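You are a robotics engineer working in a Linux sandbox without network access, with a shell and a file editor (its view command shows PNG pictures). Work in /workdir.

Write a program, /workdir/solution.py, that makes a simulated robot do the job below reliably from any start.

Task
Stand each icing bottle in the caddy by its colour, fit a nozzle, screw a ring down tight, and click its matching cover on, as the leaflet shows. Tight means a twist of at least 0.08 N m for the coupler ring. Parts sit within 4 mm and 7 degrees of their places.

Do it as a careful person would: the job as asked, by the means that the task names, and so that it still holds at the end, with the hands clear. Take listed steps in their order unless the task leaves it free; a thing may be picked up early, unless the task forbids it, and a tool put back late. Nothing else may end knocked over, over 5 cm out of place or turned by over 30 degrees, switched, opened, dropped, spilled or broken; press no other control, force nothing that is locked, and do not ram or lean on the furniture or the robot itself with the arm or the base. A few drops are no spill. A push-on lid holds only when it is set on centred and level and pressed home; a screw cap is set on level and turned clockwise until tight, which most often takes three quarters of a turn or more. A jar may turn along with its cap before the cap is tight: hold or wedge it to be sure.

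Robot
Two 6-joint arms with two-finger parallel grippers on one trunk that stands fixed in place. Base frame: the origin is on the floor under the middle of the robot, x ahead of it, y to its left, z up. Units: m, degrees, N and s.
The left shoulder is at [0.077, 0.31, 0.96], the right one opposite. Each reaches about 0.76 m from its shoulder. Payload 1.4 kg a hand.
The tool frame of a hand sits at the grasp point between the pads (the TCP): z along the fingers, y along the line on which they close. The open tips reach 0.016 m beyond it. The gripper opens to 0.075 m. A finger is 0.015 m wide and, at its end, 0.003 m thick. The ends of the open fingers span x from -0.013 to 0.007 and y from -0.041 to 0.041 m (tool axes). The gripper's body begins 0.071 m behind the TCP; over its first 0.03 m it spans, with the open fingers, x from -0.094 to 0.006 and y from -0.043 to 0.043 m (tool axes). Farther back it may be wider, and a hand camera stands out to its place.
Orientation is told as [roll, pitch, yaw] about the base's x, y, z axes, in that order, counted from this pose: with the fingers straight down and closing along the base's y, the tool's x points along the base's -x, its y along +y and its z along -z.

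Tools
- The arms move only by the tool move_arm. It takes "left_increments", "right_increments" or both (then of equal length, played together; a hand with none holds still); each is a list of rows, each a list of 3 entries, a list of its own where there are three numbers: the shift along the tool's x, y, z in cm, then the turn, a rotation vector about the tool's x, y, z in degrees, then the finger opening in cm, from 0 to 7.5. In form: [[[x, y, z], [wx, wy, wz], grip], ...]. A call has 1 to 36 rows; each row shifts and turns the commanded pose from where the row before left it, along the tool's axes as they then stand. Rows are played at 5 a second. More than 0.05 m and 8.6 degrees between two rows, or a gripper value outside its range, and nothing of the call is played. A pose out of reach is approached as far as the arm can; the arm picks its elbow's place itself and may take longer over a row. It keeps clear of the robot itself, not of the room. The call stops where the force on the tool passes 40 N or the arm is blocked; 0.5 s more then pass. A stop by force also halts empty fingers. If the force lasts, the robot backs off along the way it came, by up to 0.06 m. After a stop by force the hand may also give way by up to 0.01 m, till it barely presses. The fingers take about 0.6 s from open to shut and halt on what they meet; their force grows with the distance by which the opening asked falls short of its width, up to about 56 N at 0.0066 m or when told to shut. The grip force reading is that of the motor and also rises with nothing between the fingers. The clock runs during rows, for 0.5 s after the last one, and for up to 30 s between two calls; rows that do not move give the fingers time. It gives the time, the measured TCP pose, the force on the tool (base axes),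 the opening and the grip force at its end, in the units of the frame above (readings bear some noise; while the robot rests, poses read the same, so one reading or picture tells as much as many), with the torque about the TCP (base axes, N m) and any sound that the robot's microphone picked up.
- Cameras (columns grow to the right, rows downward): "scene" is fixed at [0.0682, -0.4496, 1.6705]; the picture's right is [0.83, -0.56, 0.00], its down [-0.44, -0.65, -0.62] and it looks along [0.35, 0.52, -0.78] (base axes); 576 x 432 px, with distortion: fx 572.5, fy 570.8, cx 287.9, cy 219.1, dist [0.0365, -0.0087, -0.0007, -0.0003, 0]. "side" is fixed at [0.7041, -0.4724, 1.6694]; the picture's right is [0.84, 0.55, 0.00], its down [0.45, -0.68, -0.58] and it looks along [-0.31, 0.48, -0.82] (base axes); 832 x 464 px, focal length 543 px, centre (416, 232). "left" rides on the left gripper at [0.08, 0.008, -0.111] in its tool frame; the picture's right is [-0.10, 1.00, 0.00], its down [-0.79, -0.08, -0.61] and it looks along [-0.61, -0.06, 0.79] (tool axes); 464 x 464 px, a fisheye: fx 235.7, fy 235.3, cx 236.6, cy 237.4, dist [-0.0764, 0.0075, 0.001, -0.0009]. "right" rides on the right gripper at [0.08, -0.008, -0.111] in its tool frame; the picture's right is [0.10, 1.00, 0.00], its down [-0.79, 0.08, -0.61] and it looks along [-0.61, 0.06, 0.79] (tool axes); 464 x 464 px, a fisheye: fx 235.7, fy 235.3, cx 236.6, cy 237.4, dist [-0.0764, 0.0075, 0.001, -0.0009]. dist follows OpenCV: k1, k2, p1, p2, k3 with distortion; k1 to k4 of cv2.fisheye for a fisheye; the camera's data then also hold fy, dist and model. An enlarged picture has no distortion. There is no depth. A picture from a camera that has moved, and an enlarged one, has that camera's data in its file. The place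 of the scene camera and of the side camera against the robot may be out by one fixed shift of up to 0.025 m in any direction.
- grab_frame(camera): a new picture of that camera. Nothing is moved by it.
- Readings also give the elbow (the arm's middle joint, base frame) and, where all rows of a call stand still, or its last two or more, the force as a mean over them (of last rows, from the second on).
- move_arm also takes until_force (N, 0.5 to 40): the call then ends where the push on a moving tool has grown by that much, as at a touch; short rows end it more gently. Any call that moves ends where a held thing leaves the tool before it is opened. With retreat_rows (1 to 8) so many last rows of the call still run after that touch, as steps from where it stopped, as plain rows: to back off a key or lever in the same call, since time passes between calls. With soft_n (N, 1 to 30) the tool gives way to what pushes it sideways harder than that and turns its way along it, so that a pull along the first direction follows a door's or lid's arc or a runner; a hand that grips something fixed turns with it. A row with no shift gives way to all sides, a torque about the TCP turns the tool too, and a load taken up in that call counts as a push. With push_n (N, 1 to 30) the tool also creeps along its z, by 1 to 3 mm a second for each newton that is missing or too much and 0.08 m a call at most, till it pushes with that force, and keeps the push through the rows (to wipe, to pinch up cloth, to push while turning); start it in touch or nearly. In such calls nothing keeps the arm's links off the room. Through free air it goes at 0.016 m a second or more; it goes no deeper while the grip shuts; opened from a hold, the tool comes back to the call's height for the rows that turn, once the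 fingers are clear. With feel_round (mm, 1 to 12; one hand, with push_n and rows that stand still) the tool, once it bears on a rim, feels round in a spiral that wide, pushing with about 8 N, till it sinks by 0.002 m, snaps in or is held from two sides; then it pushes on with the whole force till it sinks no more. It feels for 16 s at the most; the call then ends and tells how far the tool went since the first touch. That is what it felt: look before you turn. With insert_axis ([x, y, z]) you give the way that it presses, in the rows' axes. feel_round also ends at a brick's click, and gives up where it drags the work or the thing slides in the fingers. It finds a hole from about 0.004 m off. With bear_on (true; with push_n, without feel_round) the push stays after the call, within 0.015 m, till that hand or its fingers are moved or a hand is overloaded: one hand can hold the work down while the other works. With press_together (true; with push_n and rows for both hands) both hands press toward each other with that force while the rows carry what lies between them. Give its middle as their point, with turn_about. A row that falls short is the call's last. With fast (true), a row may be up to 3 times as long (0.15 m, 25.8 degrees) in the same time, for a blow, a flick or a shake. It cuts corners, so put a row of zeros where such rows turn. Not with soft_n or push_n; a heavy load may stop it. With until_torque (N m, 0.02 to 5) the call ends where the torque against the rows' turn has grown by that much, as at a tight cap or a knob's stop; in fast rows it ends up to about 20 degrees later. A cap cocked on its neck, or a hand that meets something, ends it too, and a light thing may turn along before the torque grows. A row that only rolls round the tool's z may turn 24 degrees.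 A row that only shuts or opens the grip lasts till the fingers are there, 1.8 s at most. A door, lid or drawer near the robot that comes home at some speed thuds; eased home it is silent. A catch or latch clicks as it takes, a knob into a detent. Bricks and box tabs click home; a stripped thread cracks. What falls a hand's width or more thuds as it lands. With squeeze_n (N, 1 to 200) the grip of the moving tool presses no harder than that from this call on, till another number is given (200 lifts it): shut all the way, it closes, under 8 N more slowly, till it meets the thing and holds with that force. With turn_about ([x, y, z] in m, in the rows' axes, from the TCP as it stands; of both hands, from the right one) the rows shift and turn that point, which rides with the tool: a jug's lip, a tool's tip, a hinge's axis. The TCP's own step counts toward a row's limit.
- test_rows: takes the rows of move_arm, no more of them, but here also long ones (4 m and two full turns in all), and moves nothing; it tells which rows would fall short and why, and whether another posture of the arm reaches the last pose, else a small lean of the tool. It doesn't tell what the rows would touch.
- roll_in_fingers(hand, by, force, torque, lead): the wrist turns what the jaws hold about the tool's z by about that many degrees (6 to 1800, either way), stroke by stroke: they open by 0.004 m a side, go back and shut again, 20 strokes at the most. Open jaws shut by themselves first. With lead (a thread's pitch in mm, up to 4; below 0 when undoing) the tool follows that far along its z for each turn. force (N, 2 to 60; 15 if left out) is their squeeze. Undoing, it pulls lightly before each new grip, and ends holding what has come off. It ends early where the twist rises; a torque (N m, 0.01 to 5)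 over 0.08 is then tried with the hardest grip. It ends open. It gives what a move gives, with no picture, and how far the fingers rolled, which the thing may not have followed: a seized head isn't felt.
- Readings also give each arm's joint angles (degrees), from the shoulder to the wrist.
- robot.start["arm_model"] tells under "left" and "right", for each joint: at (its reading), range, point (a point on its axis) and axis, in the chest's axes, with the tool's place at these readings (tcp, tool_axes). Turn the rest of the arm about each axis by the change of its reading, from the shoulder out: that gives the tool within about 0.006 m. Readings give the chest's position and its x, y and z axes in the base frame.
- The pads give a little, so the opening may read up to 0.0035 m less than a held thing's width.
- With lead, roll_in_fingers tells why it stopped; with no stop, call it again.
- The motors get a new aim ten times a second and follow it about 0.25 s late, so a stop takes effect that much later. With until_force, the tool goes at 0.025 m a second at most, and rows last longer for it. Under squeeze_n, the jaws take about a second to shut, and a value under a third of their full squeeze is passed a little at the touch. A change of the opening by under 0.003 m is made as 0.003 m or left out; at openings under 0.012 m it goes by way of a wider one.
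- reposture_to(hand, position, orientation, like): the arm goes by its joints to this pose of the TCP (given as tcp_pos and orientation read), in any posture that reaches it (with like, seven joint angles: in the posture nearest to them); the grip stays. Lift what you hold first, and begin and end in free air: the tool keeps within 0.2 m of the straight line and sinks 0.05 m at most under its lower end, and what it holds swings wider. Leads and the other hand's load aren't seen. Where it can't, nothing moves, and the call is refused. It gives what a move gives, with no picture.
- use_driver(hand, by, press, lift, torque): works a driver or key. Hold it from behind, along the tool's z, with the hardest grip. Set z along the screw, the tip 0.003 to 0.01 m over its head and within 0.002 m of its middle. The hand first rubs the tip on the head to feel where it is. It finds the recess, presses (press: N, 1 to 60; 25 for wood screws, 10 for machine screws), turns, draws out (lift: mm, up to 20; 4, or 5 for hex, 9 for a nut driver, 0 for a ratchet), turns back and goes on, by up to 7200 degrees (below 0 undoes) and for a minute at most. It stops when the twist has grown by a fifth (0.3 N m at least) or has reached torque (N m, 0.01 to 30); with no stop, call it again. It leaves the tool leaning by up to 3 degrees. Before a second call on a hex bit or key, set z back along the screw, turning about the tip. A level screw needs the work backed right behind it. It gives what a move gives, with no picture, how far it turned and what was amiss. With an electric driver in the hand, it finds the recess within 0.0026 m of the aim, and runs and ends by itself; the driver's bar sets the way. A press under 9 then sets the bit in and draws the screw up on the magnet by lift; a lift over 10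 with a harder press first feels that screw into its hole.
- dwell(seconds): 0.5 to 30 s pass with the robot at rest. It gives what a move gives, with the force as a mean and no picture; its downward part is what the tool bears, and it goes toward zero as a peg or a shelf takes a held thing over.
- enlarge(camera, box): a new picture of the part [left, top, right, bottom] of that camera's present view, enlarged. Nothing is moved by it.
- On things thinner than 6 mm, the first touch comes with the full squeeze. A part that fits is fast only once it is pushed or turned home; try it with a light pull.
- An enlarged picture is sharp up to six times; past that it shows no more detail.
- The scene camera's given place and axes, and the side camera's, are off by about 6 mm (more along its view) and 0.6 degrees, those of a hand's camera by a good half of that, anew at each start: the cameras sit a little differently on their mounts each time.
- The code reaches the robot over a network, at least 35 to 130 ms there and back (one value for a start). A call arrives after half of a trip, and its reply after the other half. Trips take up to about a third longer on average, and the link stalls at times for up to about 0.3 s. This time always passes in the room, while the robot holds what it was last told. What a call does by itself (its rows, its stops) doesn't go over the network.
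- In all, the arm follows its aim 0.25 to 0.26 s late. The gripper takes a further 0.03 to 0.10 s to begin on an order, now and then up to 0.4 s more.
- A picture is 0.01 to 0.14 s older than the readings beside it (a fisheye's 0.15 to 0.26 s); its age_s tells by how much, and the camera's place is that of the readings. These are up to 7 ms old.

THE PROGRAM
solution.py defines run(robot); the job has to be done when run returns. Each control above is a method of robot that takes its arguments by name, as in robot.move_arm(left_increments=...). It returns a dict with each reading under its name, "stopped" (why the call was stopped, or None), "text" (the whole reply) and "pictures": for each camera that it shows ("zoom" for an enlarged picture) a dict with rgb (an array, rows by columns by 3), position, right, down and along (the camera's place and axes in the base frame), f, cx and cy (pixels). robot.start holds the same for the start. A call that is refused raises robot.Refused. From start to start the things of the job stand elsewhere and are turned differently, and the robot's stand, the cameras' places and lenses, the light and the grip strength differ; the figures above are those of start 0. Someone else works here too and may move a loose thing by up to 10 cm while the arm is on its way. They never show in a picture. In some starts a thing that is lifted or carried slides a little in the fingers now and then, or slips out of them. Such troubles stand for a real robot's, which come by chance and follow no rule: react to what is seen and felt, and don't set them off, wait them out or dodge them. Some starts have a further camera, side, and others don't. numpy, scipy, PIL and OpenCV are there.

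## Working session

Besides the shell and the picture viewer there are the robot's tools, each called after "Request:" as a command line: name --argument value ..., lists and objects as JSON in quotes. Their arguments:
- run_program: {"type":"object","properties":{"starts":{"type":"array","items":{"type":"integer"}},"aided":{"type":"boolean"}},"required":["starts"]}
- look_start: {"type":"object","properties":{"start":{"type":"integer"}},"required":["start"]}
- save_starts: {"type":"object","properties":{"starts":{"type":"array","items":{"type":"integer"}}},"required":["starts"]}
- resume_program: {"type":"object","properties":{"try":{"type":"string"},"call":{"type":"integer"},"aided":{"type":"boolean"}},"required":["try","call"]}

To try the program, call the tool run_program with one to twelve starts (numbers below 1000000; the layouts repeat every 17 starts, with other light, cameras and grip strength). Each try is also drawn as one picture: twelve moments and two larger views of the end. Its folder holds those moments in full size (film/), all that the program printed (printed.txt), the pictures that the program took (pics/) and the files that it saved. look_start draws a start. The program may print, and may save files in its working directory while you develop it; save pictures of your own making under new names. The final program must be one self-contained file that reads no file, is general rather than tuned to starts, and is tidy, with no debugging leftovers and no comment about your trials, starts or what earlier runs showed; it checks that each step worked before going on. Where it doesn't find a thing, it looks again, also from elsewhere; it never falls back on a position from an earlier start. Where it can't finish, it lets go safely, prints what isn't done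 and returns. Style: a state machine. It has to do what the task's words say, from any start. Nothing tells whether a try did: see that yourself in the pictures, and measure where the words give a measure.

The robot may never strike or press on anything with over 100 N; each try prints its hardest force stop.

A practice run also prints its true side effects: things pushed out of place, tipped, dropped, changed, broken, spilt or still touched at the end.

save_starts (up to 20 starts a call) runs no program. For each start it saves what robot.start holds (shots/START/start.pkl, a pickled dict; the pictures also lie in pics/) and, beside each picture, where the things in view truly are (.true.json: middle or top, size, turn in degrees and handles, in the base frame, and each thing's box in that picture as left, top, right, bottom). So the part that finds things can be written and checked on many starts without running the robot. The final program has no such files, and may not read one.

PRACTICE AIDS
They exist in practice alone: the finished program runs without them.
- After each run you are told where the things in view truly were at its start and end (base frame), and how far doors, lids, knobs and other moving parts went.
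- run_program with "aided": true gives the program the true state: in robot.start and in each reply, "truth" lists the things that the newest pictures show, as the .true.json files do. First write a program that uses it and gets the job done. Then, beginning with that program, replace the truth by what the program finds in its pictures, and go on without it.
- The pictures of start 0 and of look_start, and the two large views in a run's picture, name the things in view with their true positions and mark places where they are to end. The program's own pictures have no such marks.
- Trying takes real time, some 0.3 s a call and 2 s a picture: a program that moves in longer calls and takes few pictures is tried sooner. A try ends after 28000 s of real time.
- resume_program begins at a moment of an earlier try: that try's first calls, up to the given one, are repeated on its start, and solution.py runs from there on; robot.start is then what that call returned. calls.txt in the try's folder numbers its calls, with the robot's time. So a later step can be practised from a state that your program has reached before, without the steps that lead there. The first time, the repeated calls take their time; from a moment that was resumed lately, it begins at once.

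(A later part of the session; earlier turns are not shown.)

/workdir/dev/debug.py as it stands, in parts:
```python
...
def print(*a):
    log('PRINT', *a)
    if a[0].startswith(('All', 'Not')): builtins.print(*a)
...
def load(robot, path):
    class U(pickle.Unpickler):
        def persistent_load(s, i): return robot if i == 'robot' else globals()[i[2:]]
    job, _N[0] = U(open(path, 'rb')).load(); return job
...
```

```bash
cd /workdir; cat src/c_filter.py dev/debug.py dev/stop.py dev/x2.py; for f in l w s; do echo "-- $f"; cat dev/$f.sh; done
```

```text
# ---------------------------------------------------------------- what is known of the arms and things

def sigmas(across, up, lean, spin):
    """Standard deviations of a twist, from mm and degrees."""
    return np.array([across * MM, across * MM, up * MM, lean * DEG, lean * DEG, spin * DEG])


class Belief:
    """One Kalman filter over the arms' errors and the poses of the things."""

    def __init__(self):
        self.x, self.P = np.zeros(0), np.zeros((0, 0))

    def add(self, doubt):
        where = slice(len(self.x), len(self.x) + len(doubt))
        self.x, self.P = np.pad(self.x, (0, len(doubt))), np.pad(self.P, (0, len(doubt)))
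        self.loosen(where, np.diag(doubt))
        return where

    def loosen(self, where, root, keep=1.0):
        """Keeps that share of what is known of these states and adds the covariance root @ root.T."""
        self.x[where] *= keep
        self.P[where, :] *= np.reshape(keep, (-1, 1))
        self.P[:, where] *= keep
        self.P[where, where] += root @ root.T

    def redefine(self, where, H):
        """Lets these states stand for the errors that H draws from the whole state."""
        change = np.eye(len(self.x))
        change[where] = H
        self.x[where], self.P = 0, change @ self.P @ change.T

    def blank(self):
        return np.zeros((6, len(self.x)))

    def update(self, H, fit, floor):
        gain = self.P @ H.T @ np.linalg.inv(np.eye(6) + fit.info @ (H @ self.P @ H.T + floor))
        self.x += gain @ fit.evidence
        self.P -= gain @ fit.info @ H @ self.P
        self.P = (self.P + self.P.T) / 2


class Thing:
    """A thing with an estimated pose, relative to its holder (an arm or another thing) if it has one."""

    def __init__(self, belief, shape, colour=None):
        self.belief, self.shape, self.colour = belief, shape, colour
        self.where = belief.add(np.zeros(6))
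        self.anchor = self.holder = self.last_place = None
        self.fast = False

    def __str__(self):
        return self.shape.name if self.colour is None else f"{COLOUR_NAMES[self.colour]} {self.shape.name}"

    @property
    def known(self):
        return self.anchor is not None and (not isinstance(self.holder, Thing) or self.holder.known)

    @property
    def in_hand(self):
        return self.holder is not None and not isinstance(self.holder, Thing)

    @property
    def own(self):
        return self.anchor.nudged(self.belief.x[self.where])

    @property
    def pose(self):
        return self.holder.pose @ self.own if self.holder else self.own

    @property
    def middle(self):
        return self.pose.apply(self.shape.middle)

    def root(self, doubt):
        """A square root of the covariance for that doubt; a thing in the hand pivots about the pinch."""
        return twist_map(PINCH, self.anchor.p, self.anchor.R) * doubt if self.in_hand else np.diag(doubt)

    def put(self, own, doubt, holder=None):
        self.anchor, self.holder = own, holder
        self.belief.loosen(self.where, self.root(doubt), keep=0.0)

    def loosen(self, doubt):
        self.belief.loosen(self.where, self.root(doubt))

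    def grip(self, arm, doubt):
        """The closing pads centre the thing between them and square it; what else is known of it stays."""
        pose, tool = self.pose, arm.pose
        apart = self.sensitivity(pose.p) - arm.sensitivity(pose.p)
        self.belief.redefine(self.where, twist_map(pose.p, pose.p, tool.R.T) @ apart)
        hold = tool.inverse() @ pose
        self.anchor, self.holder = squared(Pose(hold.p * [1, 0, 1], turn_onto(UP, hold.axis * [1, 0, 1]))), arm
        self.belief.loosen(self.where, self.root(doubt), keep=np.array([1, 0, 1, 0, 1, 0]))

    def lose(self):
        self.last_place = self.pose.p
        self.anchor = self.holder = None
        self.fast = False

    def sensitivity(self, point):
        """How the state moves the thing, as a twist about that point."""
        H = self.holder.sensitivity(point) if self.holder else self.belief.blank()
        H[:, self.where] = twist_map(self.pose.p, point, self.holder.pose.R if self.holder else np.eye(3))
        return H


class Calibration:
    """Where one arm's tool and camera truly are, for given readings."""

    STRAY = sigmas(0.6, 0.6, 0.25, 0.25)

    def __init__(self, belief, chain, mount):
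        self.belief, self.chain, self.mount = belief, chain, mount
        self.stand = belief.add(sigmas(6, 6, 1.0, 1.0))
        self.offsets = belief.add(np.array([1.0, 1.0, 1.0, 2.5, 2.0, 2.0]) * DEG)
        self.sag = belief.add(np.array([0.001, 0.1, 0.15, 1.0, 1.0, 0.001]) * DEG)
        self.seat = belief.add(sigmas(2.8, 2.8, 0.35, 0.35))
        self.stray = belief.add(self.STRAY)

    def moved(self, change):
        """What the model does not explain is forgotten as the posture changes."""
        keep = np.exp(-np.linalg.norm(change) / 0.8 - 0.01)
        self.belief.loosen(self.stray, np.diag(self.STRAY) * np.sqrt(1 - keep**2), keep)

    def bend(self, q):
        return self.belief.x[self.offsets] + self.belief.x[self.sag] * self.chain.weight_torque(q)

    def true(self, read, q):
        x, chain = self.belief.x, self.chain
        tool = chain.forward(q + self.bend(q))[0] @ chain.forward(q)[0].inverse() @ read
        return tool.turned(x[self.stand][3:], chain.base).shifted(x[self.stand][:3]).nudged(x[self.stray])

    def posture(self, goal, q):
        """The joint readings, near q, at which the tool is truly at the goal; None if there are none."""
        x = self.belief.x
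        plain = goal.nudged(-x[self.stray]).shifted(-x[self.stand][:3]).turned(-x[self.stand][3:], self.chain.base)
        bent = self.chain.solve(plain, q)
        return None if bent is None else bent - self.bend(bent - x[self.offsets])

    def camera(self, tool):
        return tool @ self.mount.nudged(self.belief.x[self.seat])

    def sensitivity(self, tool, q, point):
        H, J = self.belief.blank(), self.chain.jacobian(q, point)
        H[:, self.stand] = twist_map(self.chain.base, point)
        H[:, self.offsets] = J
        H[:, self.sag] = J * self.chain.weight_torque(q)
        H[:, self.stray] = twist_map(tool.p, point)
        return H


# ---- development hooks
import builtins, pickle, time, os
np.set_printoptions(precision=4, suppress=True, linewidth=200)
_LOG = open(os.environ.get('LOGTO', 'log.txt'), 'a')
_N = [0]; _REC = []; _TRUTH = [None]; _T0 = time.time()
def log(*a): builtins.print(*a, file=_LOG, flush=True)
def print(*a):
    log('PRINT', *a)
    if a[0].startswith(('All', 'Not')): builtins.print(*a)
def mm(v): return (np.asarray(v) * 1e3).round(1).tolist()
def dg(v): return (np.asarray(v) / DEG).round(1).tolist()
_call = Link.call
def _logged(self, control, **k):
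    r = _call(self, control, **k); _N[0] += 1
    if control in ('grab_frame', 'enlarge'):
        _TRUTH[0] = r.get('truth'); return r
    for a in self.arms:
        if a.side + '_increments' in k or k.get('hand') == a.side:
            extra = [l for l in r['text'].split('\n') if not l.startswith(('left_', 'right_', 'clock', 'chest', 'left joints', 'right joints'))]
            a._line = (f"#{_N[0]} t{r['clock']} {a.side[0]} n{len(k.get(a.side + '_increments', []))}", {x: y for x, y in k.items() if 'increments' not in x} or '', mm(a.pose.apply(PINCH)), 'F', r[a.side + '_force'], 'T', r[a.side + '_wrist_torque'], 'o', round(a.opening * 1e3, 1), r[a.side + '_gripper_force'], r['stopped'] or '', extra or '')
    return r
Link.call = _logged
_play = Arm.play
def _played(self, path, *a, **k):
    self._line = (); out = _play(self, path, *a, **k)
    log(*self._line, 'lag', mm(self.read.p - self.command.p))
    _REC.append((_N[0], self.side, self.q.copy(), self.command.p, self.command.R, self.read.p, self.read.R, self.value('force'), self.value('wrist_torque')))
    return out
Arm.play = _played
_update = Belief.update
def _updated(self, H, fit, floor): _update(self, H, fit, floor)
_fit = View.fit; _FITS = []
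def _fitted(self, *a, **k):
    f = _fit(self, *a, **k); _FITS.append((self, f)); return f
View.fit = _fitted
_photo = Arm.photograph
def _photographed(self, *a):
    pic = _photo(self, *a); _flush(); pic.n = _N[0]; pic.draw = (255 * (pic.rgb[..., ::-1] / 255.) ** .7).astype(np.uint8).copy(); _PIC.append(pic); return pic
Arm.photograph = _photographed
_PIC = []
def _flush():
    while _PIC:
        pic = _PIC.pop(); os.makedirs('dbg', exist_ok=True); cv2.imwrite(f'dbg/{pic.n:04d}.jpg', pic.draw[::-1, ::-1], [1, 90])
_see = World.see
def _seen(self, arm, picture, thing, **k):
    del _FITS[:]; out = _see(self, arm, picture, thing, **k)
    fits = [(v, f) for v, f in _FITS if f]
    if fits and hasattr(picture, 'draw'):
        v, f = fits[0]; best = max(fits, key=lambda x: x[1].quality)[1]
        if out != HIDDEN or thing.in_hand:
            p = thing.pose; e = ''
            if _TRUTH[0] and out == SEEN:
                c = [t for t in _TRUTH[0] if t['name'].endswith(thing.shape.name) or thing.shape is COVER and 'cover' in t['name']]
                c = [np.r_[t['centre'][:2], t['foot_top_z'][0]] - np.r_[thing.middle[:2], p.p[2]] for t in c]
                c = min(c, key=np.linalg.norm, default=None)
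                if c is not None and np.linalg.norm(c) < .03: e = f'ERR{(-c * 1e3).round().astype(int).tolist()}'
            log(f"   see{arm.side[0]}#{picture.n} {thing}{'*' if thing.in_hand else ''} q" + '/'.join(f'{x.quality:.2f}' for _, x in fits), f"sh{f.share:.2f} n{f.count} d", mm(f.twist[:3]), dg(np.linalg.norm(f.twist[3:])), 'own', mm(thing.own.p), 'lean', dg(angle_between(p.axis, UP)), e, '' if out == SEEN else out.upper())
        for u in v.outline(thing.shape, (f if out == SEEN and len(fits) == 1 else best).pose, 5)[1]:
            x, y = np.round(u).astype(int); picture.draw[y, x] = {SEEN: (0, 255, 0), HIDDEN: (255, 255, 0), MISSING: (0, 0, 255)}[out]
    return out
World.see = _seen
def _wrap(name):
    inner = getattr(Job, name)
    def state(self):
        if os.environ.get('CK', '1') == '1' and name in ('choose', 'lower', 'screw', 'search', 'recover'): save(self, name)
        g = self.grasp
        log(f'== {name} real{time.time() - _T0:.0f}', self.step and (self.step[0].name, COLOUR_NAMES[self.step[1]]), self.part or '',
            (g.arm.side, 'tilt', dg(np.arctan2(-g.hold.axis[0], -g.hold.axis[2])), 'yaw', dg(g.yaw), round(float(g.score), 2)) if g and name in ('fetch', 'lower') else '', self.spot and ('SPOT', mm(self.spot.foot.p)) or '')
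        if STOP(self, name): _flush(); pickle.dump(_REC, open('rec.pkl', 'wb')); return None
        try: return inner(self)
        except Trouble: raise
        except Exception:
            import traceback; log('CRASH', traceback.format_exc()); builtins.print('CRASH'); return None
        finally:
            _flush()
            if name == 'finish': pickle.dump(_REC, open('rec.pkl', 'wb'))
    state.__name__ = name; setattr(Job, name, state)
for _n in ('survey', 'search', 'choose', 'fetch', 'carry', 'lower', 'release', 'inspect', 'press', 'press_on_top', 'screw', 'recover', 'finish', 'review', 'set_upright', 'unscrew'):
    if hasattr(Job, _n): _wrap(_n)
def STOP(job, name): return False
class _P(pickle.Pickler):
    def persistent_id(s, o):
        if isinstance(o, type) and globals().get(o.__name__) is o: return 'g:' + o.__name__
        if isinstance(o, (Lathe, Block)): return 'g:' + o.name.upper()
        if o is s.robot: return 'robot'
def save(job, name):
    os.makedirs('ck', exist_ok=True); link = job.world.link; state = link.state
    link.state = {k: v for k, v in state.items() if k != 'pictures'}
    for a in job.world.arms: a.lens.soft = a.lens.rgb = a.lens.classes = None
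    with open(f'ck/{_N[0]:04d}_{name}.ck', 'wb') as f:
        p = _P(f); p.robot = link.robot; p.dump((job, _N[0]))
    link.state = state
def load(robot, path):
    class U(pickle.Unpickler):
        def persistent_load(s, i): return robot if i == 'robot' else globals()[i[2:]]
    job, _N[0] = U(open(path, 'rb')).load(); return job
def resume(robot, path):
    job = load(robot, path); job.survey = getattr(job, path.split('/')[-1][5:-3]); job.run()
def STOP(job, name): return job.troubles > 10 or name == 'search' and job.searches[job.sought()[0]] >= 1 and job.sought()[0].last_place is not None
def _lean(job, tag):
    sp = job.spotter; bottle = job.seated(BOTTLE, job.step[1])
    if not sp: return
    pic = sp.photograph(bottle.pose.apply(UP * .06), .07); v = job.world.view(sp, pic, bottle); best = None
    out = flat(job.arm.bearing(bottle.pose.p))
    for a in (-4, 0, 4, 8):
        f = v.fit(BOTTLE, bottle.pose, np.diag(sigmas(4, 1, 5, 0) ** 2), bottle.pose.turned(np.cross(UP, out) * a * DEG, bottle.pose.p))
        if f and (not best or f.quality > best.quality): best = f
    if best: log('LEAN', tag, pic.n, 'F', job.arm.value('force')[2], 'range', round(job.arm.range(bottle.pose.p), 2), 'out', dg(best.pose.axis @ out), 'lat', dg(best.pose.axis @ np.cross(UP, out)), 'q', round(best.quality, 2))
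_clicked = Job.clicked
def clicked(self):
    r = _clicked(self)
    if (r or self.arm.value('force')[2] > 30) and self.arm.value('force')[2] > 8: _lean(self, 'press')
    return r
Job.clicked = clicked
_bear = Job.bear; _done = set()
def bear(self, rest, force, asked):
    r = _bear(self, rest, force, asked)
    if force > 15 and self.part not in _done: _done.add(self.part); _lean(self, 'screw')
    return r
Job.bear = bear
-- l
#!/bin/bash
# l.sh start [batch]: compact log
d=$(ls -d /workdir/runs/${2:-*}_start$1 | tail -1); cat $d/log.txt | sed "s/, /,/g; s/'//g; s/  */ /g" | cut -c1-${W:-190}
-- w
#!/bin/bash
# w.sh start batch from to [grep -v pattern]: log lines between call numbers
W=${W:-150} /workdir/dev/l.sh $1 $2 | awk -v a=$3 -v b=$4 '{if(match($0,/#[0-9]+/)) n=substr($0,RSTART+1,RLENGTH-1)+0; if(n>=a&&n<=b) print}' | sed -E 's/ t[0-9.]+ / /; s/ T \[[^]]*\]//; s/ n[0-9]+ d / d/' | grep -vE "${5:-zzzz}"
-- s
#!/bin/bash
# s.sh batch : troubles with the call numbers
for d in /workdir/runs/$1_start*; do echo "## $(basename $d) $(grep -E '^#' $d/log.txt | tail -1 | cut -d' ' -f1,2) $(grep '^==' $d/log.txt | tail -1 | cut -d' ' -f3) searches $(grep -c '== search' $d/log.txt) miss $(grep -c MISSING $d/log.txt)"; awk '/^#/{n=$1} /^==/{s=$0} /PRINT|CRASH/{sub(/PRINT/,"");print "  ",n,$0}' $d/log.txt | cut -c1-${W:-150}; done
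```

```bash
cd /workdir; W=210 dev/w.sh 112 024 1345 1395 'see'
```

```text
#1345 r n5 [564.4,-5.7,836.7] F [-3.3,-4.1,0.7] o 28.2 24.5 lag [3.7,-1.3,0.8]
#1346 r n2 [561.5,-5.6,834.8] F [4.5,4.1,0.5] o 40.3 0.0 lag [0.9,-1.3,-0.8]
#1347 r n15 [558.0,-5.6,833.3] F [6.4,2.4,0.5] o 40.3 0.1 lag [-1.9,-1.4,-1.1]
#1348 r n1 [560.1,-4.1,834.6] F [-12.8,-4.5,-0.2] o 40.3 0.0 lag [0.2,0.1,0.2]
#1349 r n2 {squeeze_n: 28} [560.6,-3.7,834.9] F [-4.6,-1.8,0.4] o 27.9 24.1 lag [0.6,0.5,0.2]
#1350 r n6 [560.7,-1.9,829.8] F [0.5,-1.5,18.7] o 27.9 23.6 lag [11.2,17.1,24.2]
#1351 r n2 [559.6,-3.0,829.6] F [0.5,-0.6,17.9] o 27.9 24.1 lag [12.5,19.2,23.5]
#1352 r n2 [559.3,-4.0,829.7] F [2.0,-0.1,15.8] o 27.9 23.7 lag [13.8,20.5,23.2]
#1353 r n16 [561.0,-9.8,829.1] F [-4.9,-2.5,15.4] o 27.9 23.9 lag [24.2,3.8,23.6]
#1354 r n5 [562.8,-6.9,834.5] F [-3.1,-3.6,-0.7] o 27.9 23.9 lag [2.5,-1.6,-0.1]
#1355 r n2 [562.3,-6.1,835.3] F [-6.7,-6.3,0.7] o 40.0 0.0 lag [2.1,-0.9,0.8]
#1356 r n15 [558.8,-5.2,830.6] F [7.5,3.2,0.0] o 40.0 0.5 lag [-1.1,-1.0,-3.0]
#1360 r n1 [561.5,-4.0,833.2] F [-2.9,-1.5,-0.9] o 40.0 0.1 lag [0.7,-0.0,-0.9]
#1361 r n2 {squeeze_n: 28} [560.6,-3.9,832.6] F [6.3,2.9,0.5] o 28.2 24.5 lag [-0.6,0.1,-1.1]
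#1362 r n7 [558.8,-3.3,827.2] F [2.4,-1.0,18.5] o 28.2 24.6 lag [9.5,16.1,24.2]
#1363 r n2 [558.7,-3.5,827.0] F [0.7,-0.6,17.8] o 28.2 25.4 lag [10.3,18.1,23.7]
#1364 r n2 [558.9,-4.4,827.0] F [1.8,0.7,16.5] o 28.2 25.5 lag [11.1,19.2,23.4]
#1365 r n16 [562.9,-7.6,827.4] F [-5.1,-5.2,15.0] o 28.2 24.9 lag [22.2,3.3,24.1]
#1366 r n5 [564.3,-5.4,834.8] F [-5.8,-5.2,-2.2] o 28.2 24.5 lag [2.4,-1.6,2.1]
#1367 r n2 [563.6,-4.1,834.7] F [-3.9,-3.9,-1.4] o 40.3 0.1 lag [1.8,-0.3,2.1]
#1368 r n15 [559.9,-4.1,834.8] F [-7.5,-1.7,0.5] o 40.3 0.1 lag [-0.9,-0.1,1.6]
#1369 r n1 [560.7,-4.1,834.6] F [-0.7,-0.3,2.0] o 40.3 0.1 lag [-0.0,-0.1,1.4]
#1370 r n2 {squeeze_n: 200} [560.8,-4.2,834.4] F [1.4,0.3,1.6] o 27.6 51.0 lag [-0.0,-0.1,0.5]
#1371 r n10 [557.1,-4.8,820.0] F [-2.1,-3.0,27.1] o 27.6 51.0 lag [16.3,25.6,34.0]
#1372 r n2 [556.9,-5.7,820.4] F [-2.0,-1.0,26.8] o 27.6 50.8 lag [16.7,27.0,33.9]
LEAN screw 1374 F 26.0 range 0.58 out 1.0 lat -0.7 q 0.84
#1375 r n16 {until_torque: 0.12} [569.3,-3.2,832.2] F [-2.3,1.1,10.2] o 27.6 51.1 stopped in row 12 (right hand): the torque grew by the amount asked; the commanded pose is now the 
#1376 r n3 [568.7,-1.4,835.7] F [8.0,5.4,-0.7] o 27.6 50.6 lag [12.1,2.4,-4.5]
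#1377 r n2 [570.5,0.2,838.6] F [-3.1,-3.7,-0.2] o 39.7 0.0 lag [13.9,4.0,-1.7]
#1378 r n11 [569.3,-2.0,821.0] F [7.3,3.6,-2.7] o 39.7 0.0 lag [8.4,2.2,-10.6]
#1382 r n1 [590.6,18.5,864.9] F [-5.4,-0.8,12.1] o 39.4 0.0 lag [28.7,22.0,29.0]
#1383 r n2 {squeeze_n: 200} [572.0,7.9,840.7] F [-12.6,-3.2,0.6] o 0.0 34.5 lag [9.9,11.5,7.1]
PRINT screw: the ring is not between the fingers
== recover real3094 (ring,blue) ring 
#1384 r n3 [577.4,10.3,838.7] F [3.5,2.1,-1.6] o 0.0 34.4 lag [5.4,2.5,-1.5]
#1385 r n2 [579.9,11.5,841.9] F [4.0,1.1,-1.6] o 35.0 0.0 lag [7.9,3.7,1.4]
== choose real3096 (ring,blue) ring 
== screw real3096 (ring,blue) ring 
#1386 l n4 [249.0,459.0,958.1] F [-2.8,-3.3,-2.5] o 13.9 0.0 lag [-0.9,-1.0,-2.0]
#1387 r n13 [583.3,14.7,950.2] F [-0.9,-0.1,5.7] o 43.7 0.1 lag [35.4,26.8,33.8]
PRINT screw: the ring is not where it was
== recover real3112 (ring,blue) ring 
#1390 r n2 [563.9,1.8,921.6] F [2.5,0.9,2.0] o 44.0 0.2 lag [8.0,6.6,5.2]
== choose real3113 (ring,blue) ring 
== search real3113 None 
#1391 r n22 [257.4,-451.7,967.3] F [4.0,-1.7,1.5] o 44.0 0.1 lag [6.4,7.8,5.8]
#1392 l n16 [466.8,130.3,924.0] F [-1.2,0.3,0.4] o 75.0 0.0 lag [-2.6,0.5,2.1]
== choose real3123 None 
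== screw real3123 (ring,blue) ring 
#1395 l n15 [252.2,458.7,958.7] F [3.3,2.4,0.8] o 75.0 0.1 lag [2.2,-1.1,-1.0]
```

```bash
cd /workdir; grep -E '^#137[5-9] |^#138[0-7] ' runs/024_start112/log.txt; sed -n '/^1370/,/^1388/p' runs/024_start112/calls.txt | cut -c1-220; python3 - <<'E'
import pickle,numpy as np
np.set_printoptions(precision=1,suppress=True,linewidth=200)
from scipy.spatial.transform import Rotation as R
rec=pickle.load(open('runs/024_start112/rec.pkl','rb'))
for n,s,q,cp,cR,rp,rR,F,T in rec:
    if 1368<=n<=1391: print(n,s,np.degrees(q),cp*1e3,rp*1e3,np.degrees(R.from_matrix(rR@cR.T).as_rotvec()),F)
E
```

```text
#1375 t1831.8 r n16 {'until_torque': 0.12} [569.3, -3.2, 832.2] F [-2.3, 1.1, 10.2] T [0.03, -0.07, -0.08] o 27.6 51.1 stopped in row 12 (right hand): the torque grew by the amount asked; the commanded pose is now the measured one ['stopped in row 12 (right hand): the torque grew by the amount asked; the commanded pose is now the measured one'] lag [0.0, 0.0, 0.0]
#1376 t1833.0 r n3  [568.7, -1.4, 835.7] F [8.0, 5.4, -0.7] T [-0.07, 0.12, 0.01] o 27.6 50.6   lag [12.1, 2.4, -4.5]
#1377 t1834.2 r n2  [570.5, 0.2, 838.6] F [-3.1, -3.7, -0.2] T [-0.05, -0.03, -0.02] o 39.7 0.0   lag [13.9, 4.0, -1.7]
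#1378 t1837.2 r n11  [569.3, -2.0, 821.0] F [7.3, 3.6, -2.7] T [-0.07, 0.08, -0.05] o 39.7 0.0   lag [8.4, 2.2, -10.6]
#1382 t1841.2 r n1  [590.6, 18.5, 864.9] F [-5.4, -0.8, 12.1] T [0.1, -0.03, -0.03] o 39.4 0.0   lag [28.7, 22.0, 29.0]
#1383 t1842.5 r n2 {'squeeze_n': 200} [572.0, 7.9, 840.7] F [-12.6, -3.2, 0.6] T [0.05, -0.09, -0.02] o 0.0 34.5   lag [9.9, 11.5, 7.1]
#1384 t1843.8 r n3  [577.4, 10.3, 838.7] F [3.5, 2.1, -1.6] T [0.01, 0.06, -0.04] o 0.0 34.4   lag [5.4, 2.5, -1.5]
#1385 t1845.0 r n2  [579.9, 11.5, 841.9] F [4.0, 1.1, -1.6] T [-0.04, 0.11, 0.01] o 35.0 0.0   lag [7.9, 3.7, 1.4]
#1386 t1847.2 l n4  [249.0, 459.0, 958.1] F [-2.8, -3.3, -2.5] T [0.09, -0.01, 0.09] o 13.9 0.0   lag [-0.9, -1.0, -2.0]
#1387 t1850.5 r n13  [583.3, 14.7, 950.2] F [-0.9, -0.1, 5.7] T [-0.15, -0.19, 0.1] o 43.7 0.1   lag [35.4, 26.8, 33.8]
1370 1822.1 s move_arm
1371 1824.7 s move_arm
1372 1825.7 s move_arm
1373 1826.8 s dwell
1374 1826.9 s enlarge
1375 1831.8 s move_arm
1376 1833.0 s move_arm
1377 1834.2 s move_arm
1378 1837.2 s move_arm
1379 1838.3 s dwell
1380 1838.4 s enlarge
1381 1839.7 s enlarge
1382 1841.2 s move_arm
1383 1842.5 s move_arm
1384 1843.8 s move_arm
1385 1845.0 s move_arm
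1386 1847.2 s move_arm
1387 1850.5 s move_arm
1388 1851.6 s dwell
1368 right [ 23.1  63.9  43.1  53.1  54.8 -49.5] [549.  -16.9 834.9] [548.1 -17.  836.5] [-0.1 -0.1 -0.2] [-7.5 -1.7  0.5]
1369 right [ 23.1  64.   43.1  52.9  54.8 -49.6] [549.  -16.9 834.9] [549.  -17.  836.3] [ 0.  -0.2 -0.3] [-0.7 -0.3  2. ]
1370 right [ 23.1  63.9  43.2  52.8  54.8 -49.8] [549.  -17.  835.6] [549.  -17.1 836.1] [-0.  -0.3  0. ] [1.4 0.3 1.6]
1371 right [ 22.9  65.7  42.8  53.1  53.7 -50. ] [529.3 -43.3 788.2] [545.6 -17.7 822.2] [ 8.9 -3.6  1.6] [-2.1 -3.  27.1]
1372 right [ 22.7  64.9  44.5  51.8  53.3 -50.1] [528.7 -45.6 788.5] [545.4 -18.6 822.4] [ 9.3 -3.8  1.5] [-2.  -1.  26.8]
1375 right [ 33.9  49.8  74.7  17.3 106.5  17.4] [553.7 -10.7 828.3] [553.7 -10.7 828.3] [0. 0. 0.] [-2.3  1.1 10.2]
1376 right [ 33.9  49.3  75.2  16.8 106.2  17.5] [541.1 -11.3 836.1] [553.2  -8.9 831.6] [-5.7 -2.9  0.1] [ 8.   5.4 -0.7]
1377 right [ 33.9  49.4  74.3  17.4 106.2  17.6] [541.1 -11.3 836.1] [555.   -7.3 834.4] [-5.5 -3.  -0. ] [-3.1 -3.7 -0.2]
1378 right [ 24.7  75.   22.2  65.   60.7 -50.7] [549.  -16.9 834.9] [557.4 -14.7 824.3] [-6.1 -1.1  0.3] [ 7.3  3.6 -2.7]
1382 right [ 23.9  67.9  31.4  52.8  54.4 -50.4] [550.5 -16.7 834.8] [579.2   5.3 863.8] [ 3.4 -7.8  1.3] [-5.4 -0.8 12.1]
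1383 right [ 24.   68.6  32.9  56.8  55.5 -50.4] [550.5 -16.7 834.8] [560.4  -5.2 841.9] [ 0.1 -2.5  1. ] [-12.6  -3.2   0.6]
1384 right [ 24.6  76.2  17.4  65.   57.9 -50.7] [560.4  -5.2 841.9] [565.8  -2.7 840.4] [-2.2 -0.8  0.1] [ 3.5  2.1 -1.6]
1385 right [ 24.7  75.9  17.6  64.4  58.1 -50.8] [560.4  -5.2 841.9] [568.3  -1.5 843.3] [-2.  -1.7 -0. ] [ 4.   1.1 -1.6]
1386 left [-38.4  -4.2 110.4  68.5  84.5 -39.7] [242.6 460.1 970.5] [241.7 459.1 968.5] [ 0.5  0.1 -0. ] [-2.8 -3.3 -2.5]
1387 right [31.6 40.4 69.8 21.2 92.  -0.1] [532.9 -21.4 908.1] [568.3   5.4 941.9] [  3.3 -11.1   1.4] [-0.9 -0.1  5.7]
1390 right [32.5 42.4 67.3 30.4 95.3 -0.2] [540.2 -14.3 911.7] [548.2  -7.7 916.9] [-1.4 -2.3 -0.2] [2.5 0.9 2. ]
1391 right [-33.6  -6.  111.   69.9  86.1 -31. ] [ 237.3 -443.5  967.2] [ 243.7 -435.7  973. ] [-2.4 -2.4 -0.3] [ 4.  -1.7  1.5]
```

```bash
cd /workdir; W=170 dev/w.sh 108 024 1300 1420 'see. *#[0-9]+ (pink|yellow|green|blue|nozzle|leaflet)|seel' | cut -c1-150 | head -130
```

```text
 seer#1301 ring* q0.91 sh0.79 d[1.0,0.8,-0.9] 0.2 own [2.9,0.0,19.6] lean 0.1 ERR[7,0,1] 
#1302 r n1 [399.0,-80.9,758.5] F [-2.8,-2.0,1.6] o 28.5 12.1 lag [-2.3,-1.8,-1.0]
#1303 r n1 [400.7,-79.9,755.9] F [-3.7,-2.5,2.2] o 28.5 11.9 lag [-0.6,-0.7,-0.5]
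#1304 r n1 [401.5,-79.1,753.7] F [-3.1,-2.6,1.3] o 28.5 12.8 lag [0.2,0.1,0.2]
 seer#1306 ring* q0.90 sh0.79 d[1.1,0.8,-1.1] 0.4 own [2.9,0.0,19.7] lean 0.2 ERR[6,2,1] 
#1307 r n1 [401.4,-78.7,750.9] F [0.1,0.2,1.6] o 28.5 11.9 lag [0.1,0.5,0.4]
#1308 r n1 [401.7,-79.1,748.5] F [2.5,1.8,5.0] o 28.5 12.9 lag [0.4,0.1,1.1]
== release real2971 (ring,pink) ring (SPOT,[400.0,-80.0,740.0])
#1309 r n2 [402.3,-78.9,749.3] F [0.1,-0.5,-0.6] o 44.5 0.1 lag [0.9,0.3,1.9]
#1310 r n4 [396.4,-81.6,769.2] F [3.3,1.1,-3.2] o 44.5 0.1 lag [0.6,1.3,-1.8]
== inspect real2974 (ring,pink) ring (SPOT,[400.0,-80.0,740.0])
 seer#1312 ring q0.90 sh1.00 d[1.4,1.7,0.0] 0.4 own [400.9,-78.9,740.1] lean 0.1 ERR[7,2,0] 
== choose real2976 (ring,pink) ring (SPOT,[400.0,-80.0,740.0])
== fetch real2977 (ring,pink) ring (left,tilt,37.0,yaw,-48.0,2.13) 
#1313 r n22 [249.8,-460.6,961.4] F [-0.9,1.5,-1.6] o 44.5 0.1 lag [-0.3,-0.5,1.4]
#1314 l n23 [388.1,-69.6,916.0] F [-4.2,4.9,-1.1] o 43.7 0.1 lag [-3.3,-1.1,4.0]
#1317 r n4 [249.3,-438.2,940.9] F [3.2,-2.1,2.2] o 26.6 0.1 lag [-0.7,1.1,1.0]
#1318 l n9 [390.6,-70.9,773.7] F [-0.2,0.2,1.8] o 43.7 0.1 lag [-0.8,-2.0,4.0]
 seer#1321 ring q0.86/0.86 sh1.00 d[1.2,2.3,-4.0] 0.4 own [400.8,-79.1,740.1] lean 0.2 ERR[7,2,0] 
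#1322 l n2 [391.7,-71.9,765.8] F [-4.2,4.0,3.0] o 43.7 0.1 lag [-1.5,-1.2,-0.4]
#1323 l n2 [396.2,-73.7,760.9] F [-3.2,3.6,1.7] o 43.7 0.0 lag [0.2,0.0,0.5]
#1324 l n2 [399.1,-76.5,755.5] F [-4.2,3.3,2.0] o 43.7 0.0 lag [0.3,0.4,0.8]
 seer#1327 ring q0.84/0.85 sh0.60 d[1.5,2.2,-1.8] 0.1 own [400.7,-79.2,740.1] lean 0.2 ERR[7,2,0] 
#1328 l n1 [399.2,-77.2,752.5] F [-3.7,3.7,1.6] o 43.7 0.0 lag [-0.6,0.9,-0.3]
#1329 l n1 [401.0,-79.9,751.1] F [-2.2,2.6,2.6] o 43.7 0.0 lag [0.3,-0.7,0.3]
#1330 l n2 {squeeze_n: 15} [402.6,-80.8,751.4] F [-1.0,2.7,1.3] o 27.7 10.6 lag [1.6,-1.2,0.5]
#1331 l n4 [403.1,-81.1,771.0] F [0.6,-0.9,-3.1] o 27.7 10.7 lag [0.5,-0.3,-2.5]
 seer#1334 caddy q0.82 sh0.29 d[0.4,-0.1,1.5] 0.5 own [638.1,-30.9,738.8] lean 0.5 ERR[4,1,-1] 
 seer#1334 ring* q0.95 sh0.50 d[2.1,1.1,-2.6] 0.5 own [7.1,-0.1,20.2] lean 0.2 ERR[6,1,1] 
== carry real3005 (ring,pink) ring 
#1335 r n3 [250.9,-459.7,959.0] F [-3.6,2.5,-3.4] o 14.4 0.1 lag [0.8,0.3,-1.0]
#1336 l n17 [627.6,65.9,917.1] F [1.9,0.1,2.7] o 27.7 10.7 lag [0.3,0.3,4.7]
#1339 r n7 [251.2,-294.4,940.5] F [3.0,-0.1,1.9] o 14.4 0.1 lag [1.2,-0.4,0.5]
== lower real3020 (ring,pink) ring (left,tilt,37.6,yaw,-22.5,2.0) 
#1340 l n4 [625.4,66.9,887.8] F [9.3,-3.9,0.4] o 27.7 10.7 lag [-1.3,0.8,-1.2]
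 seer#1343 caddy q0.73 sh0.34 d[2.8,-1.3,0.3] 0.7 own [638.0,-30.1,738.8] lean 0.5 ERR[4,2,-1] 
 seer#1343 ring* q0.80/0.83/0.87 sh0.42 d[3.6,0.3,-1.4] 0.4 own [6.4,-0.2,21.5] lean 1.2 ERR[7,2,-1] 
 seer#1343 ring q0.77/0.75 sh0.63 d[1.5,0.6,-0.8] 0.3 own [-0.2,0.2,73.4] lean 1.0 ERR[5,2,-1] 
#1344 l n1 [625.2,66.5,885.5] F [11.7,-4.6,1.0] o 27.7 10.3 lag [-0.1,-0.3,-1.4]
#1345 l n1 [624.5,66.9,883.3] F [9.0,-3.5,0.6] o 27.7 10.8 lag [-0.8,0.1,-0.5]
#1346 l n1 [625.4,66.9,881.9] F [13.5,-5.0,1.2] o 27.7 10.7 lag [0.1,0.2,1.0]
 seer#1349 caddy q0.77 sh0.35 d[1.1,0.3,-0.4] 0.2 own [638.1,-30.0,738.8] lean 0.5 ERR[4,2,-1] 
 seer#1349 ring* q0.77/0.81/0.83 sh0.41 d[3.6,2.7,-1.2] 0.4 own [6.5,-0.2,21.3] lean 0.7 ERR[6,2,-1] 
 seer#1349 ring q0.77/0.77 sh0.71 d[4.1,2.3,-2.0] 0.6 own [-0.1,0.2,73.4] lean 0.9 ERR[5,2,-1] 
#1350 l n1 [624.6,66.9,877.3] F [7.3,-3.8,0.5] o 27.7 10.8 lag [-0.6,0.1,-0.5]
#1351 l n1 [625.8,66.7,876.2] F [2.9,-0.9,2.3] o 27.7 10.8 lag [0.6,-0.1,1.6]
#1352 l n1 [625.3,66.4,872.3] F [3.2,-2.2,1.3] o 27.7 10.1 lag [-0.0,-0.4,1.0]
#1353 l n1 [625.4,66.9,868.5] F [3.6,-2.4,2.0] o 27.7 10.6 lag [0.2,0.1,0.4]
#1354 l n1 [625.7,66.9,866.4] F [0.6,0.3,1.3] o 27.7 10.9 lag [0.5,0.1,1.6]
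#1355 l n1 [624.8,67.5,860.6] F [4.6,-2.5,0.9] o 27.7 10.2 lag [-0.4,0.7,-0.9]
#1356 l n1 [625.8,66.9,859.8] F [-3.4,0.8,1.3] o 27.7 10.7 lag [0.6,0.1,1.5]
#1357 l n1 [624.7,66.8,854.6] F [1.8,-0.7,1.3] o 27.7 10.8 lag [-0.6,0.0,-0.5]
#1358 l n1 [625.0,65.9,850.9] F [-9.0,4.2,-1.2] o 27.7 10.6 lag [-0.2,-0.9,-0.8]
 seer#1361 caddy q0.79/0.78 sh0.36 d[1.5,0.4,-0.3] 0.2 own [638.1,-30.0,738.8] lean 0.5 ERR[4,2,-1] 
 seer#1361 ring* q0.86/0.92/0.92 sh0.40 d[-0.2,0.3,0.1] 0.4 own [6.5,-0.2,21.2] lean 0.9 ERR[5,2,-1] 
 seer#1361 ring q0.78/0.77 sh0.70 d[3.2,1.7,-1.5] 0.4 own [-0.1,0.2,73.4] lean 0.9 ERR[5,2,-1] 
#1362 l n1 [625.7,66.1,849.8] F [0.1,-0.6,1.7] o 27.7 10.3 lag [0.4,-0.6,1.1]
#1363 l n1 [625.5,66.0,843.2] F [10.7,-3.7,0.8] o 27.7 11.0 lag [0.2,-0.8,-2.6]
#1364 l n1 [624.5,66.8,839.7] F [-8.1,3.2,-0.5] o 27.7 10.7 lag [-0.7,0.0,-3.1]
== release real3056 (ring,pink) ring 
#1365 l n2 [624.4,67.2,839.5] F [-1.0,0.5,0.0] o 44.1 0.1 lag [-0.8,0.4,-3.3]
#1366 l n4 [611.5,72.8,854.7] F [7.8,-2.5,0.2] o 44.1 0.0 lag [-0.6,0.5,-3.7]
== inspect real3060 (ring,pink) ring 
 seer#1369 caddy q0.74/0.74 sh0.36 d[0.9,-0.3,-0.5] 0.2 own [639.0,-29.6,738.8] lean 0.5 ERR[5,2,-1] 
 seer#1369 ring q0.89 sh0.59 d[1.5,1.2,-0.8] 0.9 own [-0.1,-0.0,79.7] lean 0.9 ERR[6,3,-1] 
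 seer#1369 ring q0.82/0.81 sh0.70 d[2.8,1.7,-1.4] 0.4 own [-0.1,0.2,73.4] lean 0.9 ERR[6,2,-1] 
== choose real3063 (ring,pink) ring 
== screw real3063 (ring,pink) ring 
#1370 r n6 [248.0,-460.0,961.0] F [-2.3,2.6,-2.7] o 14.4 0.0 lag [-2.3,0.3,1.1]
#1371 l n5 [610.4,73.7,909.9] F [7.2,-3.8,0.8] o 44.1 0.1 lag [0.9,-0.1,-2.1]
#1374 r n7 [248.7,-289.7,938.6] F [3.0,0.2,2.0] o 14.4 0.1 lag [-1.2,2.6,-1.4]
#1375 l n4 [609.8,72.8,860.4] F [0.3,0.3,1.8] o 44.1 0.0 lag [0.4,-1.2,4.1]
 seer#1378 caddy q0.77 sh0.35 d[0.5,-1.4,-1.8] 0.4 own [639.0,-29.5,738.8] lean 0.5 ERR[5,2,-1] 
 seer#1378 ring q0.76/0.79 sh0.74 d[3.9,2.8,-2.0] 0.6 own [-0.1,-0.1,79.8] lean 0.6 ERR[6,3,-1] 
 seer#1378 ring q0.73/0.74 sh0.71 d[2.1,1.2,-1.1] 0.4 own [-0.1,0.2,73.4] lean 0.9 ERR[6,2,-1] 
#1379 l n2 [611.9,73.3,854.3] F [1.3,-0.5,2.0] o 44.1 0.1 lag [-0.3,0.7,1.4]
#1380 l n2 [616.6,69.7,847.8] F [-7.9,3.9,0.1] o 44.1 0.2 lag [0.1,-1.1,0.2]
#1381 l n2 [621.5,69.2,843.0] F [-7.8,2.8,0.6] o 44.1 0.2 lag [0.7,0.2,0.7]
 seer#1384 caddy q0.76/0.75 sh0.36 d[-0.5,-0.2,-0.0] 0.2 own [639.1,-29.4,738.8] lean 0.5 ERR[5,3,-1] 
 seer#1384 ring q0.82/0.89 sh0.36 d[-2.7,-2.2,1.2] 0.4 own [-0.1,-0.1,79.8] lean 0.6 ERR[6,3,-1] 
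 seer#1384 ring q0.75/0.76 sh0.71 d[1.3,0.7,-0.7] 0.4 own [-0.1,0.2,73.4] lean 0.8 ERR[6,2,-1] 
#1385 l n1 [624.0,68.0,840.9] F [-8.4,2.5,0.6] o 44.1 0.0 lag [1.5,-0.4,0.5]
#1386 l n1 [624.3,67.6,838.5] F [-8.2,3.2,-0.6] o 44.1 0.1 lag [0.4,-0.1,0.0]
#1387 l n5 [623.3,67.4,838.1] F [-11.3,7.3,0.0] o 44.1 0.1 lag [-0.9,-0.6,-0.3]
#1388 l n2 {squeeze_n: 28} [624.4,68.2,838.9] F [7.9,-4.4,3.5] o 28.1 25.9 lag [0.7,0.4,0.7]
#1389 l n8 [625.5,70.7,832.4] F [-2.9,0.1,20.2] o 28.1 25.9 lag [25.2,-3.0,29.2]
#1390 l n2 [624.1,70.8,832.5] F [0.2,-1.3,18.4] o 27.7 25.4 lag [28.3,-2.5,28.8]
#1391 l n2 [623.1,70.0,832.4] F [0.9,-1.2,17.8] o 28.1 26.0 lag [30.5,-2.8,28.4]
#1392 l n11 [621.8,64.9,832.1] F [-5.2,1.9,14.6] o 27.7 25.2 lag [28.1,-15.4,28.5]
#1393 l n6 [625.5,67.2,838.2] F [-13.3,2.7,-0.2] o 27.7 24.7 lag [0.9,-0.3,-0.1]
#1394 l n2 [625.5,66.9,838.7] F [-0.3,0.2,0.1] o 39.9 0.0 lag [0.9,-0.6,0.4]
#1395 l n11 [624.1,68.2,837.4] F [-12.7,7.3,-0.5] o 39.9 0.1 lag [0.2,0.4,-0.6]
 seer#1398 caddy q0.78/0.78 sh0.36 d[-0.2,-0.5,-0.5] 0.3 own [638.8,-29.0,738.8] lean 0.5 ERR[5,3,-1] 
 seer#1398 ring q0.74/0.72 sh0.60 d[2.7,2.0,-1.3] 0.3 own [-0.1,-0.1,79.2] lean 0.6 ERR[5,3,-1] 
 seer#1398 ring q0.76/0.72 sh0.70 d[2.3,1.3,-1.2] 0.4 own [-0.1,0.2,73.4] lean 0.8 ERR[6,3,-1] 
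#1399 l n1 [623.1,69.2,835.8] F [4.9,-2.9,0.4] o 39.9 0.0 lag [0.1,-0.0,-2.1]
#1400 l n2 {squeeze_n: 28} [623.8,69.8,837.4] F [-10.4,5.7,-1.2] o 28.1 26.0 lag [0.7,0.6,0.5]
#1401 l n8 [625.5,70.4,831.2] F [-5.9,2.6,19.0] o 28.1 26.5 lag [25.7,-4.5,29.1]
#1402 l n2 [623.9,70.9,831.6] F [0.8,-0.9,18.1] o 28.1 26.6 lag [28.8,-4.9,28.9]
#1403 l n2 [622.6,70.0,831.7] F [1.8,-1.1,16.8] o 28.1 26.0 lag [31.0,-6.3,28.7]
#1404 l n11 [619.4,68.4,831.1] F [-3.8,1.1,14.8] o 28.1 26.0 lag [26.8,-16.3,28.5]
#1405 l n6 [624.3,67.1,837.2] F [-6.0,0.6,0.2] o 28.1 26.7 lag [0.6,-1.6,0.6]
#1406 l n2 [624.3,67.0,837.3] F [-1.1,0.3,0.0] o 40.3 0.1 lag [0.6,-1.7,0.7]
#1407 l n11 [623.1,69.1,838.3] F [1.1,-0.4,0.2] o 40.3 0.0 lag [0.0,-0.1,0.9]
#1408 l n2 {squeeze_n: 28} [622.4,70.2,835.7] F [-7.2,4.7,-0.5] o 28.1 26.5 lag [-0.6,1.0,-2.1]
#1409 l n8 [621.5,71.4,828.1] F [-2.3,-0.9,20.1] o 28.1 26.6 lag [23.1,-4.0,27.4]
#1410 l n2 [620.9,71.8,827.9] F [-5.3,1.3,16.4] o 28.1 26.1 lag [25.6,-4.2,26.8]
#1411 l n11 [623.6,68.7,827.4] F [-5.8,2.3,16.8] o 28.1 26.1 lag [23.6,-15.4,27.0]
#1412 l n5 [625.9,67.8,834.8] F [11.4,-3.1,0.4] o 28.1 25.9 lag [2.1,-2.2,-0.4]
#1413 l n2 [625.8,67.6,834.3] F [0.9,-0.3,0.0] o 40.3 0.0 lag [2.0,-2.4,-0.9]
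#1414 l n11 [624.2,68.7,836.4] F [-11.4,7.0,0.1] o 40.3 0.0 lag [1.2,-0.6,-0.4]
 seer#1417 caddy q0.78 sh0.35 d[1.2,0.7,-1.3] 0.2 own [638.7,-29.3,738.8] lean 0.5 ERR[5,3,-1] 
 seer#1417 ring q0.80/0.81 sh0.55 d[2.8,2.0,-1.4] 0.2 own [-0.1,-0.1,78.2] lean 0.7 ERR[5,3,-1] 
 seer#1417 ring q0.79/0.76 sh0.70 d[2.5,1.5,-1.3] 0.3 own [-0.1,0.2,73.4] lean 0.8 ERR[6,3,-1] 
#1418 l n2 {squeeze_n: 28} [623.1,70.0,833.7] F [-2.7,2.2,0.9] o 28.1 26.1 lag [-0.7,1.2,-3.2]
#1419 l n8 [623.7,71.8,826.5] F [-4.8,-0.5,19.4] o 28.1 26.5 lag [24.8,-3.4,27.9]
#1420 l n2 [622.3,71.7,826.4] F [-1.6,0.4,17.4] o 28.1 25.5 lag [27.4,-3.6,27.4]
```

```bash
cd /workdir; W=220 dev/l.sh 108 024 | awk '/== (screw|press|fetch|release)/{print substr($0,1,60)} /caddy q/{ if(match($0,/own \[[^]]*\]/)){o=substr($0,RSTART+5,RLENGTH-6); split(o,a,","); if(match($0,/ERR\[[^]]*\]/)){e=substr($0,RSTART+4,RLENGTH-5); split(e,b,","); x=a[1]-b[1]; y=a[2]-b[2]; if((x-lx)^2+(y-ly)^2>2.5){print "    ",$1,"true caddy",x,y; lx=x; ly=y}}}} /until_torque/{print "    ",substr($0,1,30), ($0~/stopped/?"STOP":"")}' | awk '/ring,/{f=1} f' | head -150
```

```text
== fetch real837 (ring,yellow) ring (right,tilt,42.0,yaw,-14
== release real929 (ring,yellow) ring 
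== screw real937 (ring,yellow) ring 
     #793 t959.6 r n10 {until_torqu STOP
     #802 t971.5 r n10 {until_torqu STOP
     seel#808 true caddy 615 -46.2
     #816 t987.3 r n7 {until_torque STOP
     seel#823 true caddy 618.2 -43.1
== fetch real1546 (ring,green) ring (right,tilt,37.0,yaw,0.3
== release real1635 (ring,green) ring 
== screw real1642 (ring,green) ring 
     seel#992 true caddy 620.3 -41.6
     #1025 t1276.3 r n11 {until_tor STOP
     seel#1031 true caddy 623 -39.9
     #1039 t1290.8 r n11 {until_tor STOP
     #1050 t1306.0 r n7 {until_torq 
     seel#1057 true caddy 628 -37.5
== fetch real2255 (ring,blue) ring (right,tilt,37.0,yaw,0.7,
== release real2347 (ring,blue) ring 
== screw real2353 (ring,blue) ring 
     #1243 t1572.1 r n13 {until_tor STOP
     seel#1249 true caddy 630.4 -35.1
     #1256 t1585.8 r n13 {until_tor STOP
     #1265 t1597.4 r n7 {until_torq STOP
     seel#1272 true caddy 633.3 -32.1
== fetch real2921 (ring,pink) ring (right,tilt,16.0,yaw,1.1,
== release real2971 (ring,pink) ring (SPOT,[400.0,-80.0,740.
== fetch real2977 (ring,pink) ring (left,tilt,37.0,yaw,-48.0
== release real3056 (ring,pink) ring 
== screw real3063 (ring,pink) ring 
     seer#1475 true caddy 635.1 -32.5
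     #1511 t1928.5 l n11 {until_tor STOP
     seer#1517 true caddy 638.6 -33
     #1525 t1943.2 l n11 {until_tor STOP
     #1536 t1957.3 l n7 {until_torq STOP
     seer#1543 true caddy 642.5 -33.2
== fetch real3697 (cover,green) green cover (right,tilt,42.0
== press real3782 (cover,green) green cover 
== release real3820 (cover,green) green cover 
== fetch real3830 (cover,blue) blue cover (right,tilt,37.0,y
== press real3901 (cover,blue) blue cover 
== release real3960 (cover,blue) blue cover 
== fetch real3968 (cover,pink) pink cover (right,tilt,16.0,y
== release real4012 (cover,pink) pink cover (SPOT,[400.0,-12
== fetch real4018 (cover,pink) pink cover (left,tilt,42.0,ya
== press real4083 (cover,pink) pink cover 
== release real4117 (cover,pink) pink cover 
     seer#1759 true caddy 644.2 -33.3
```

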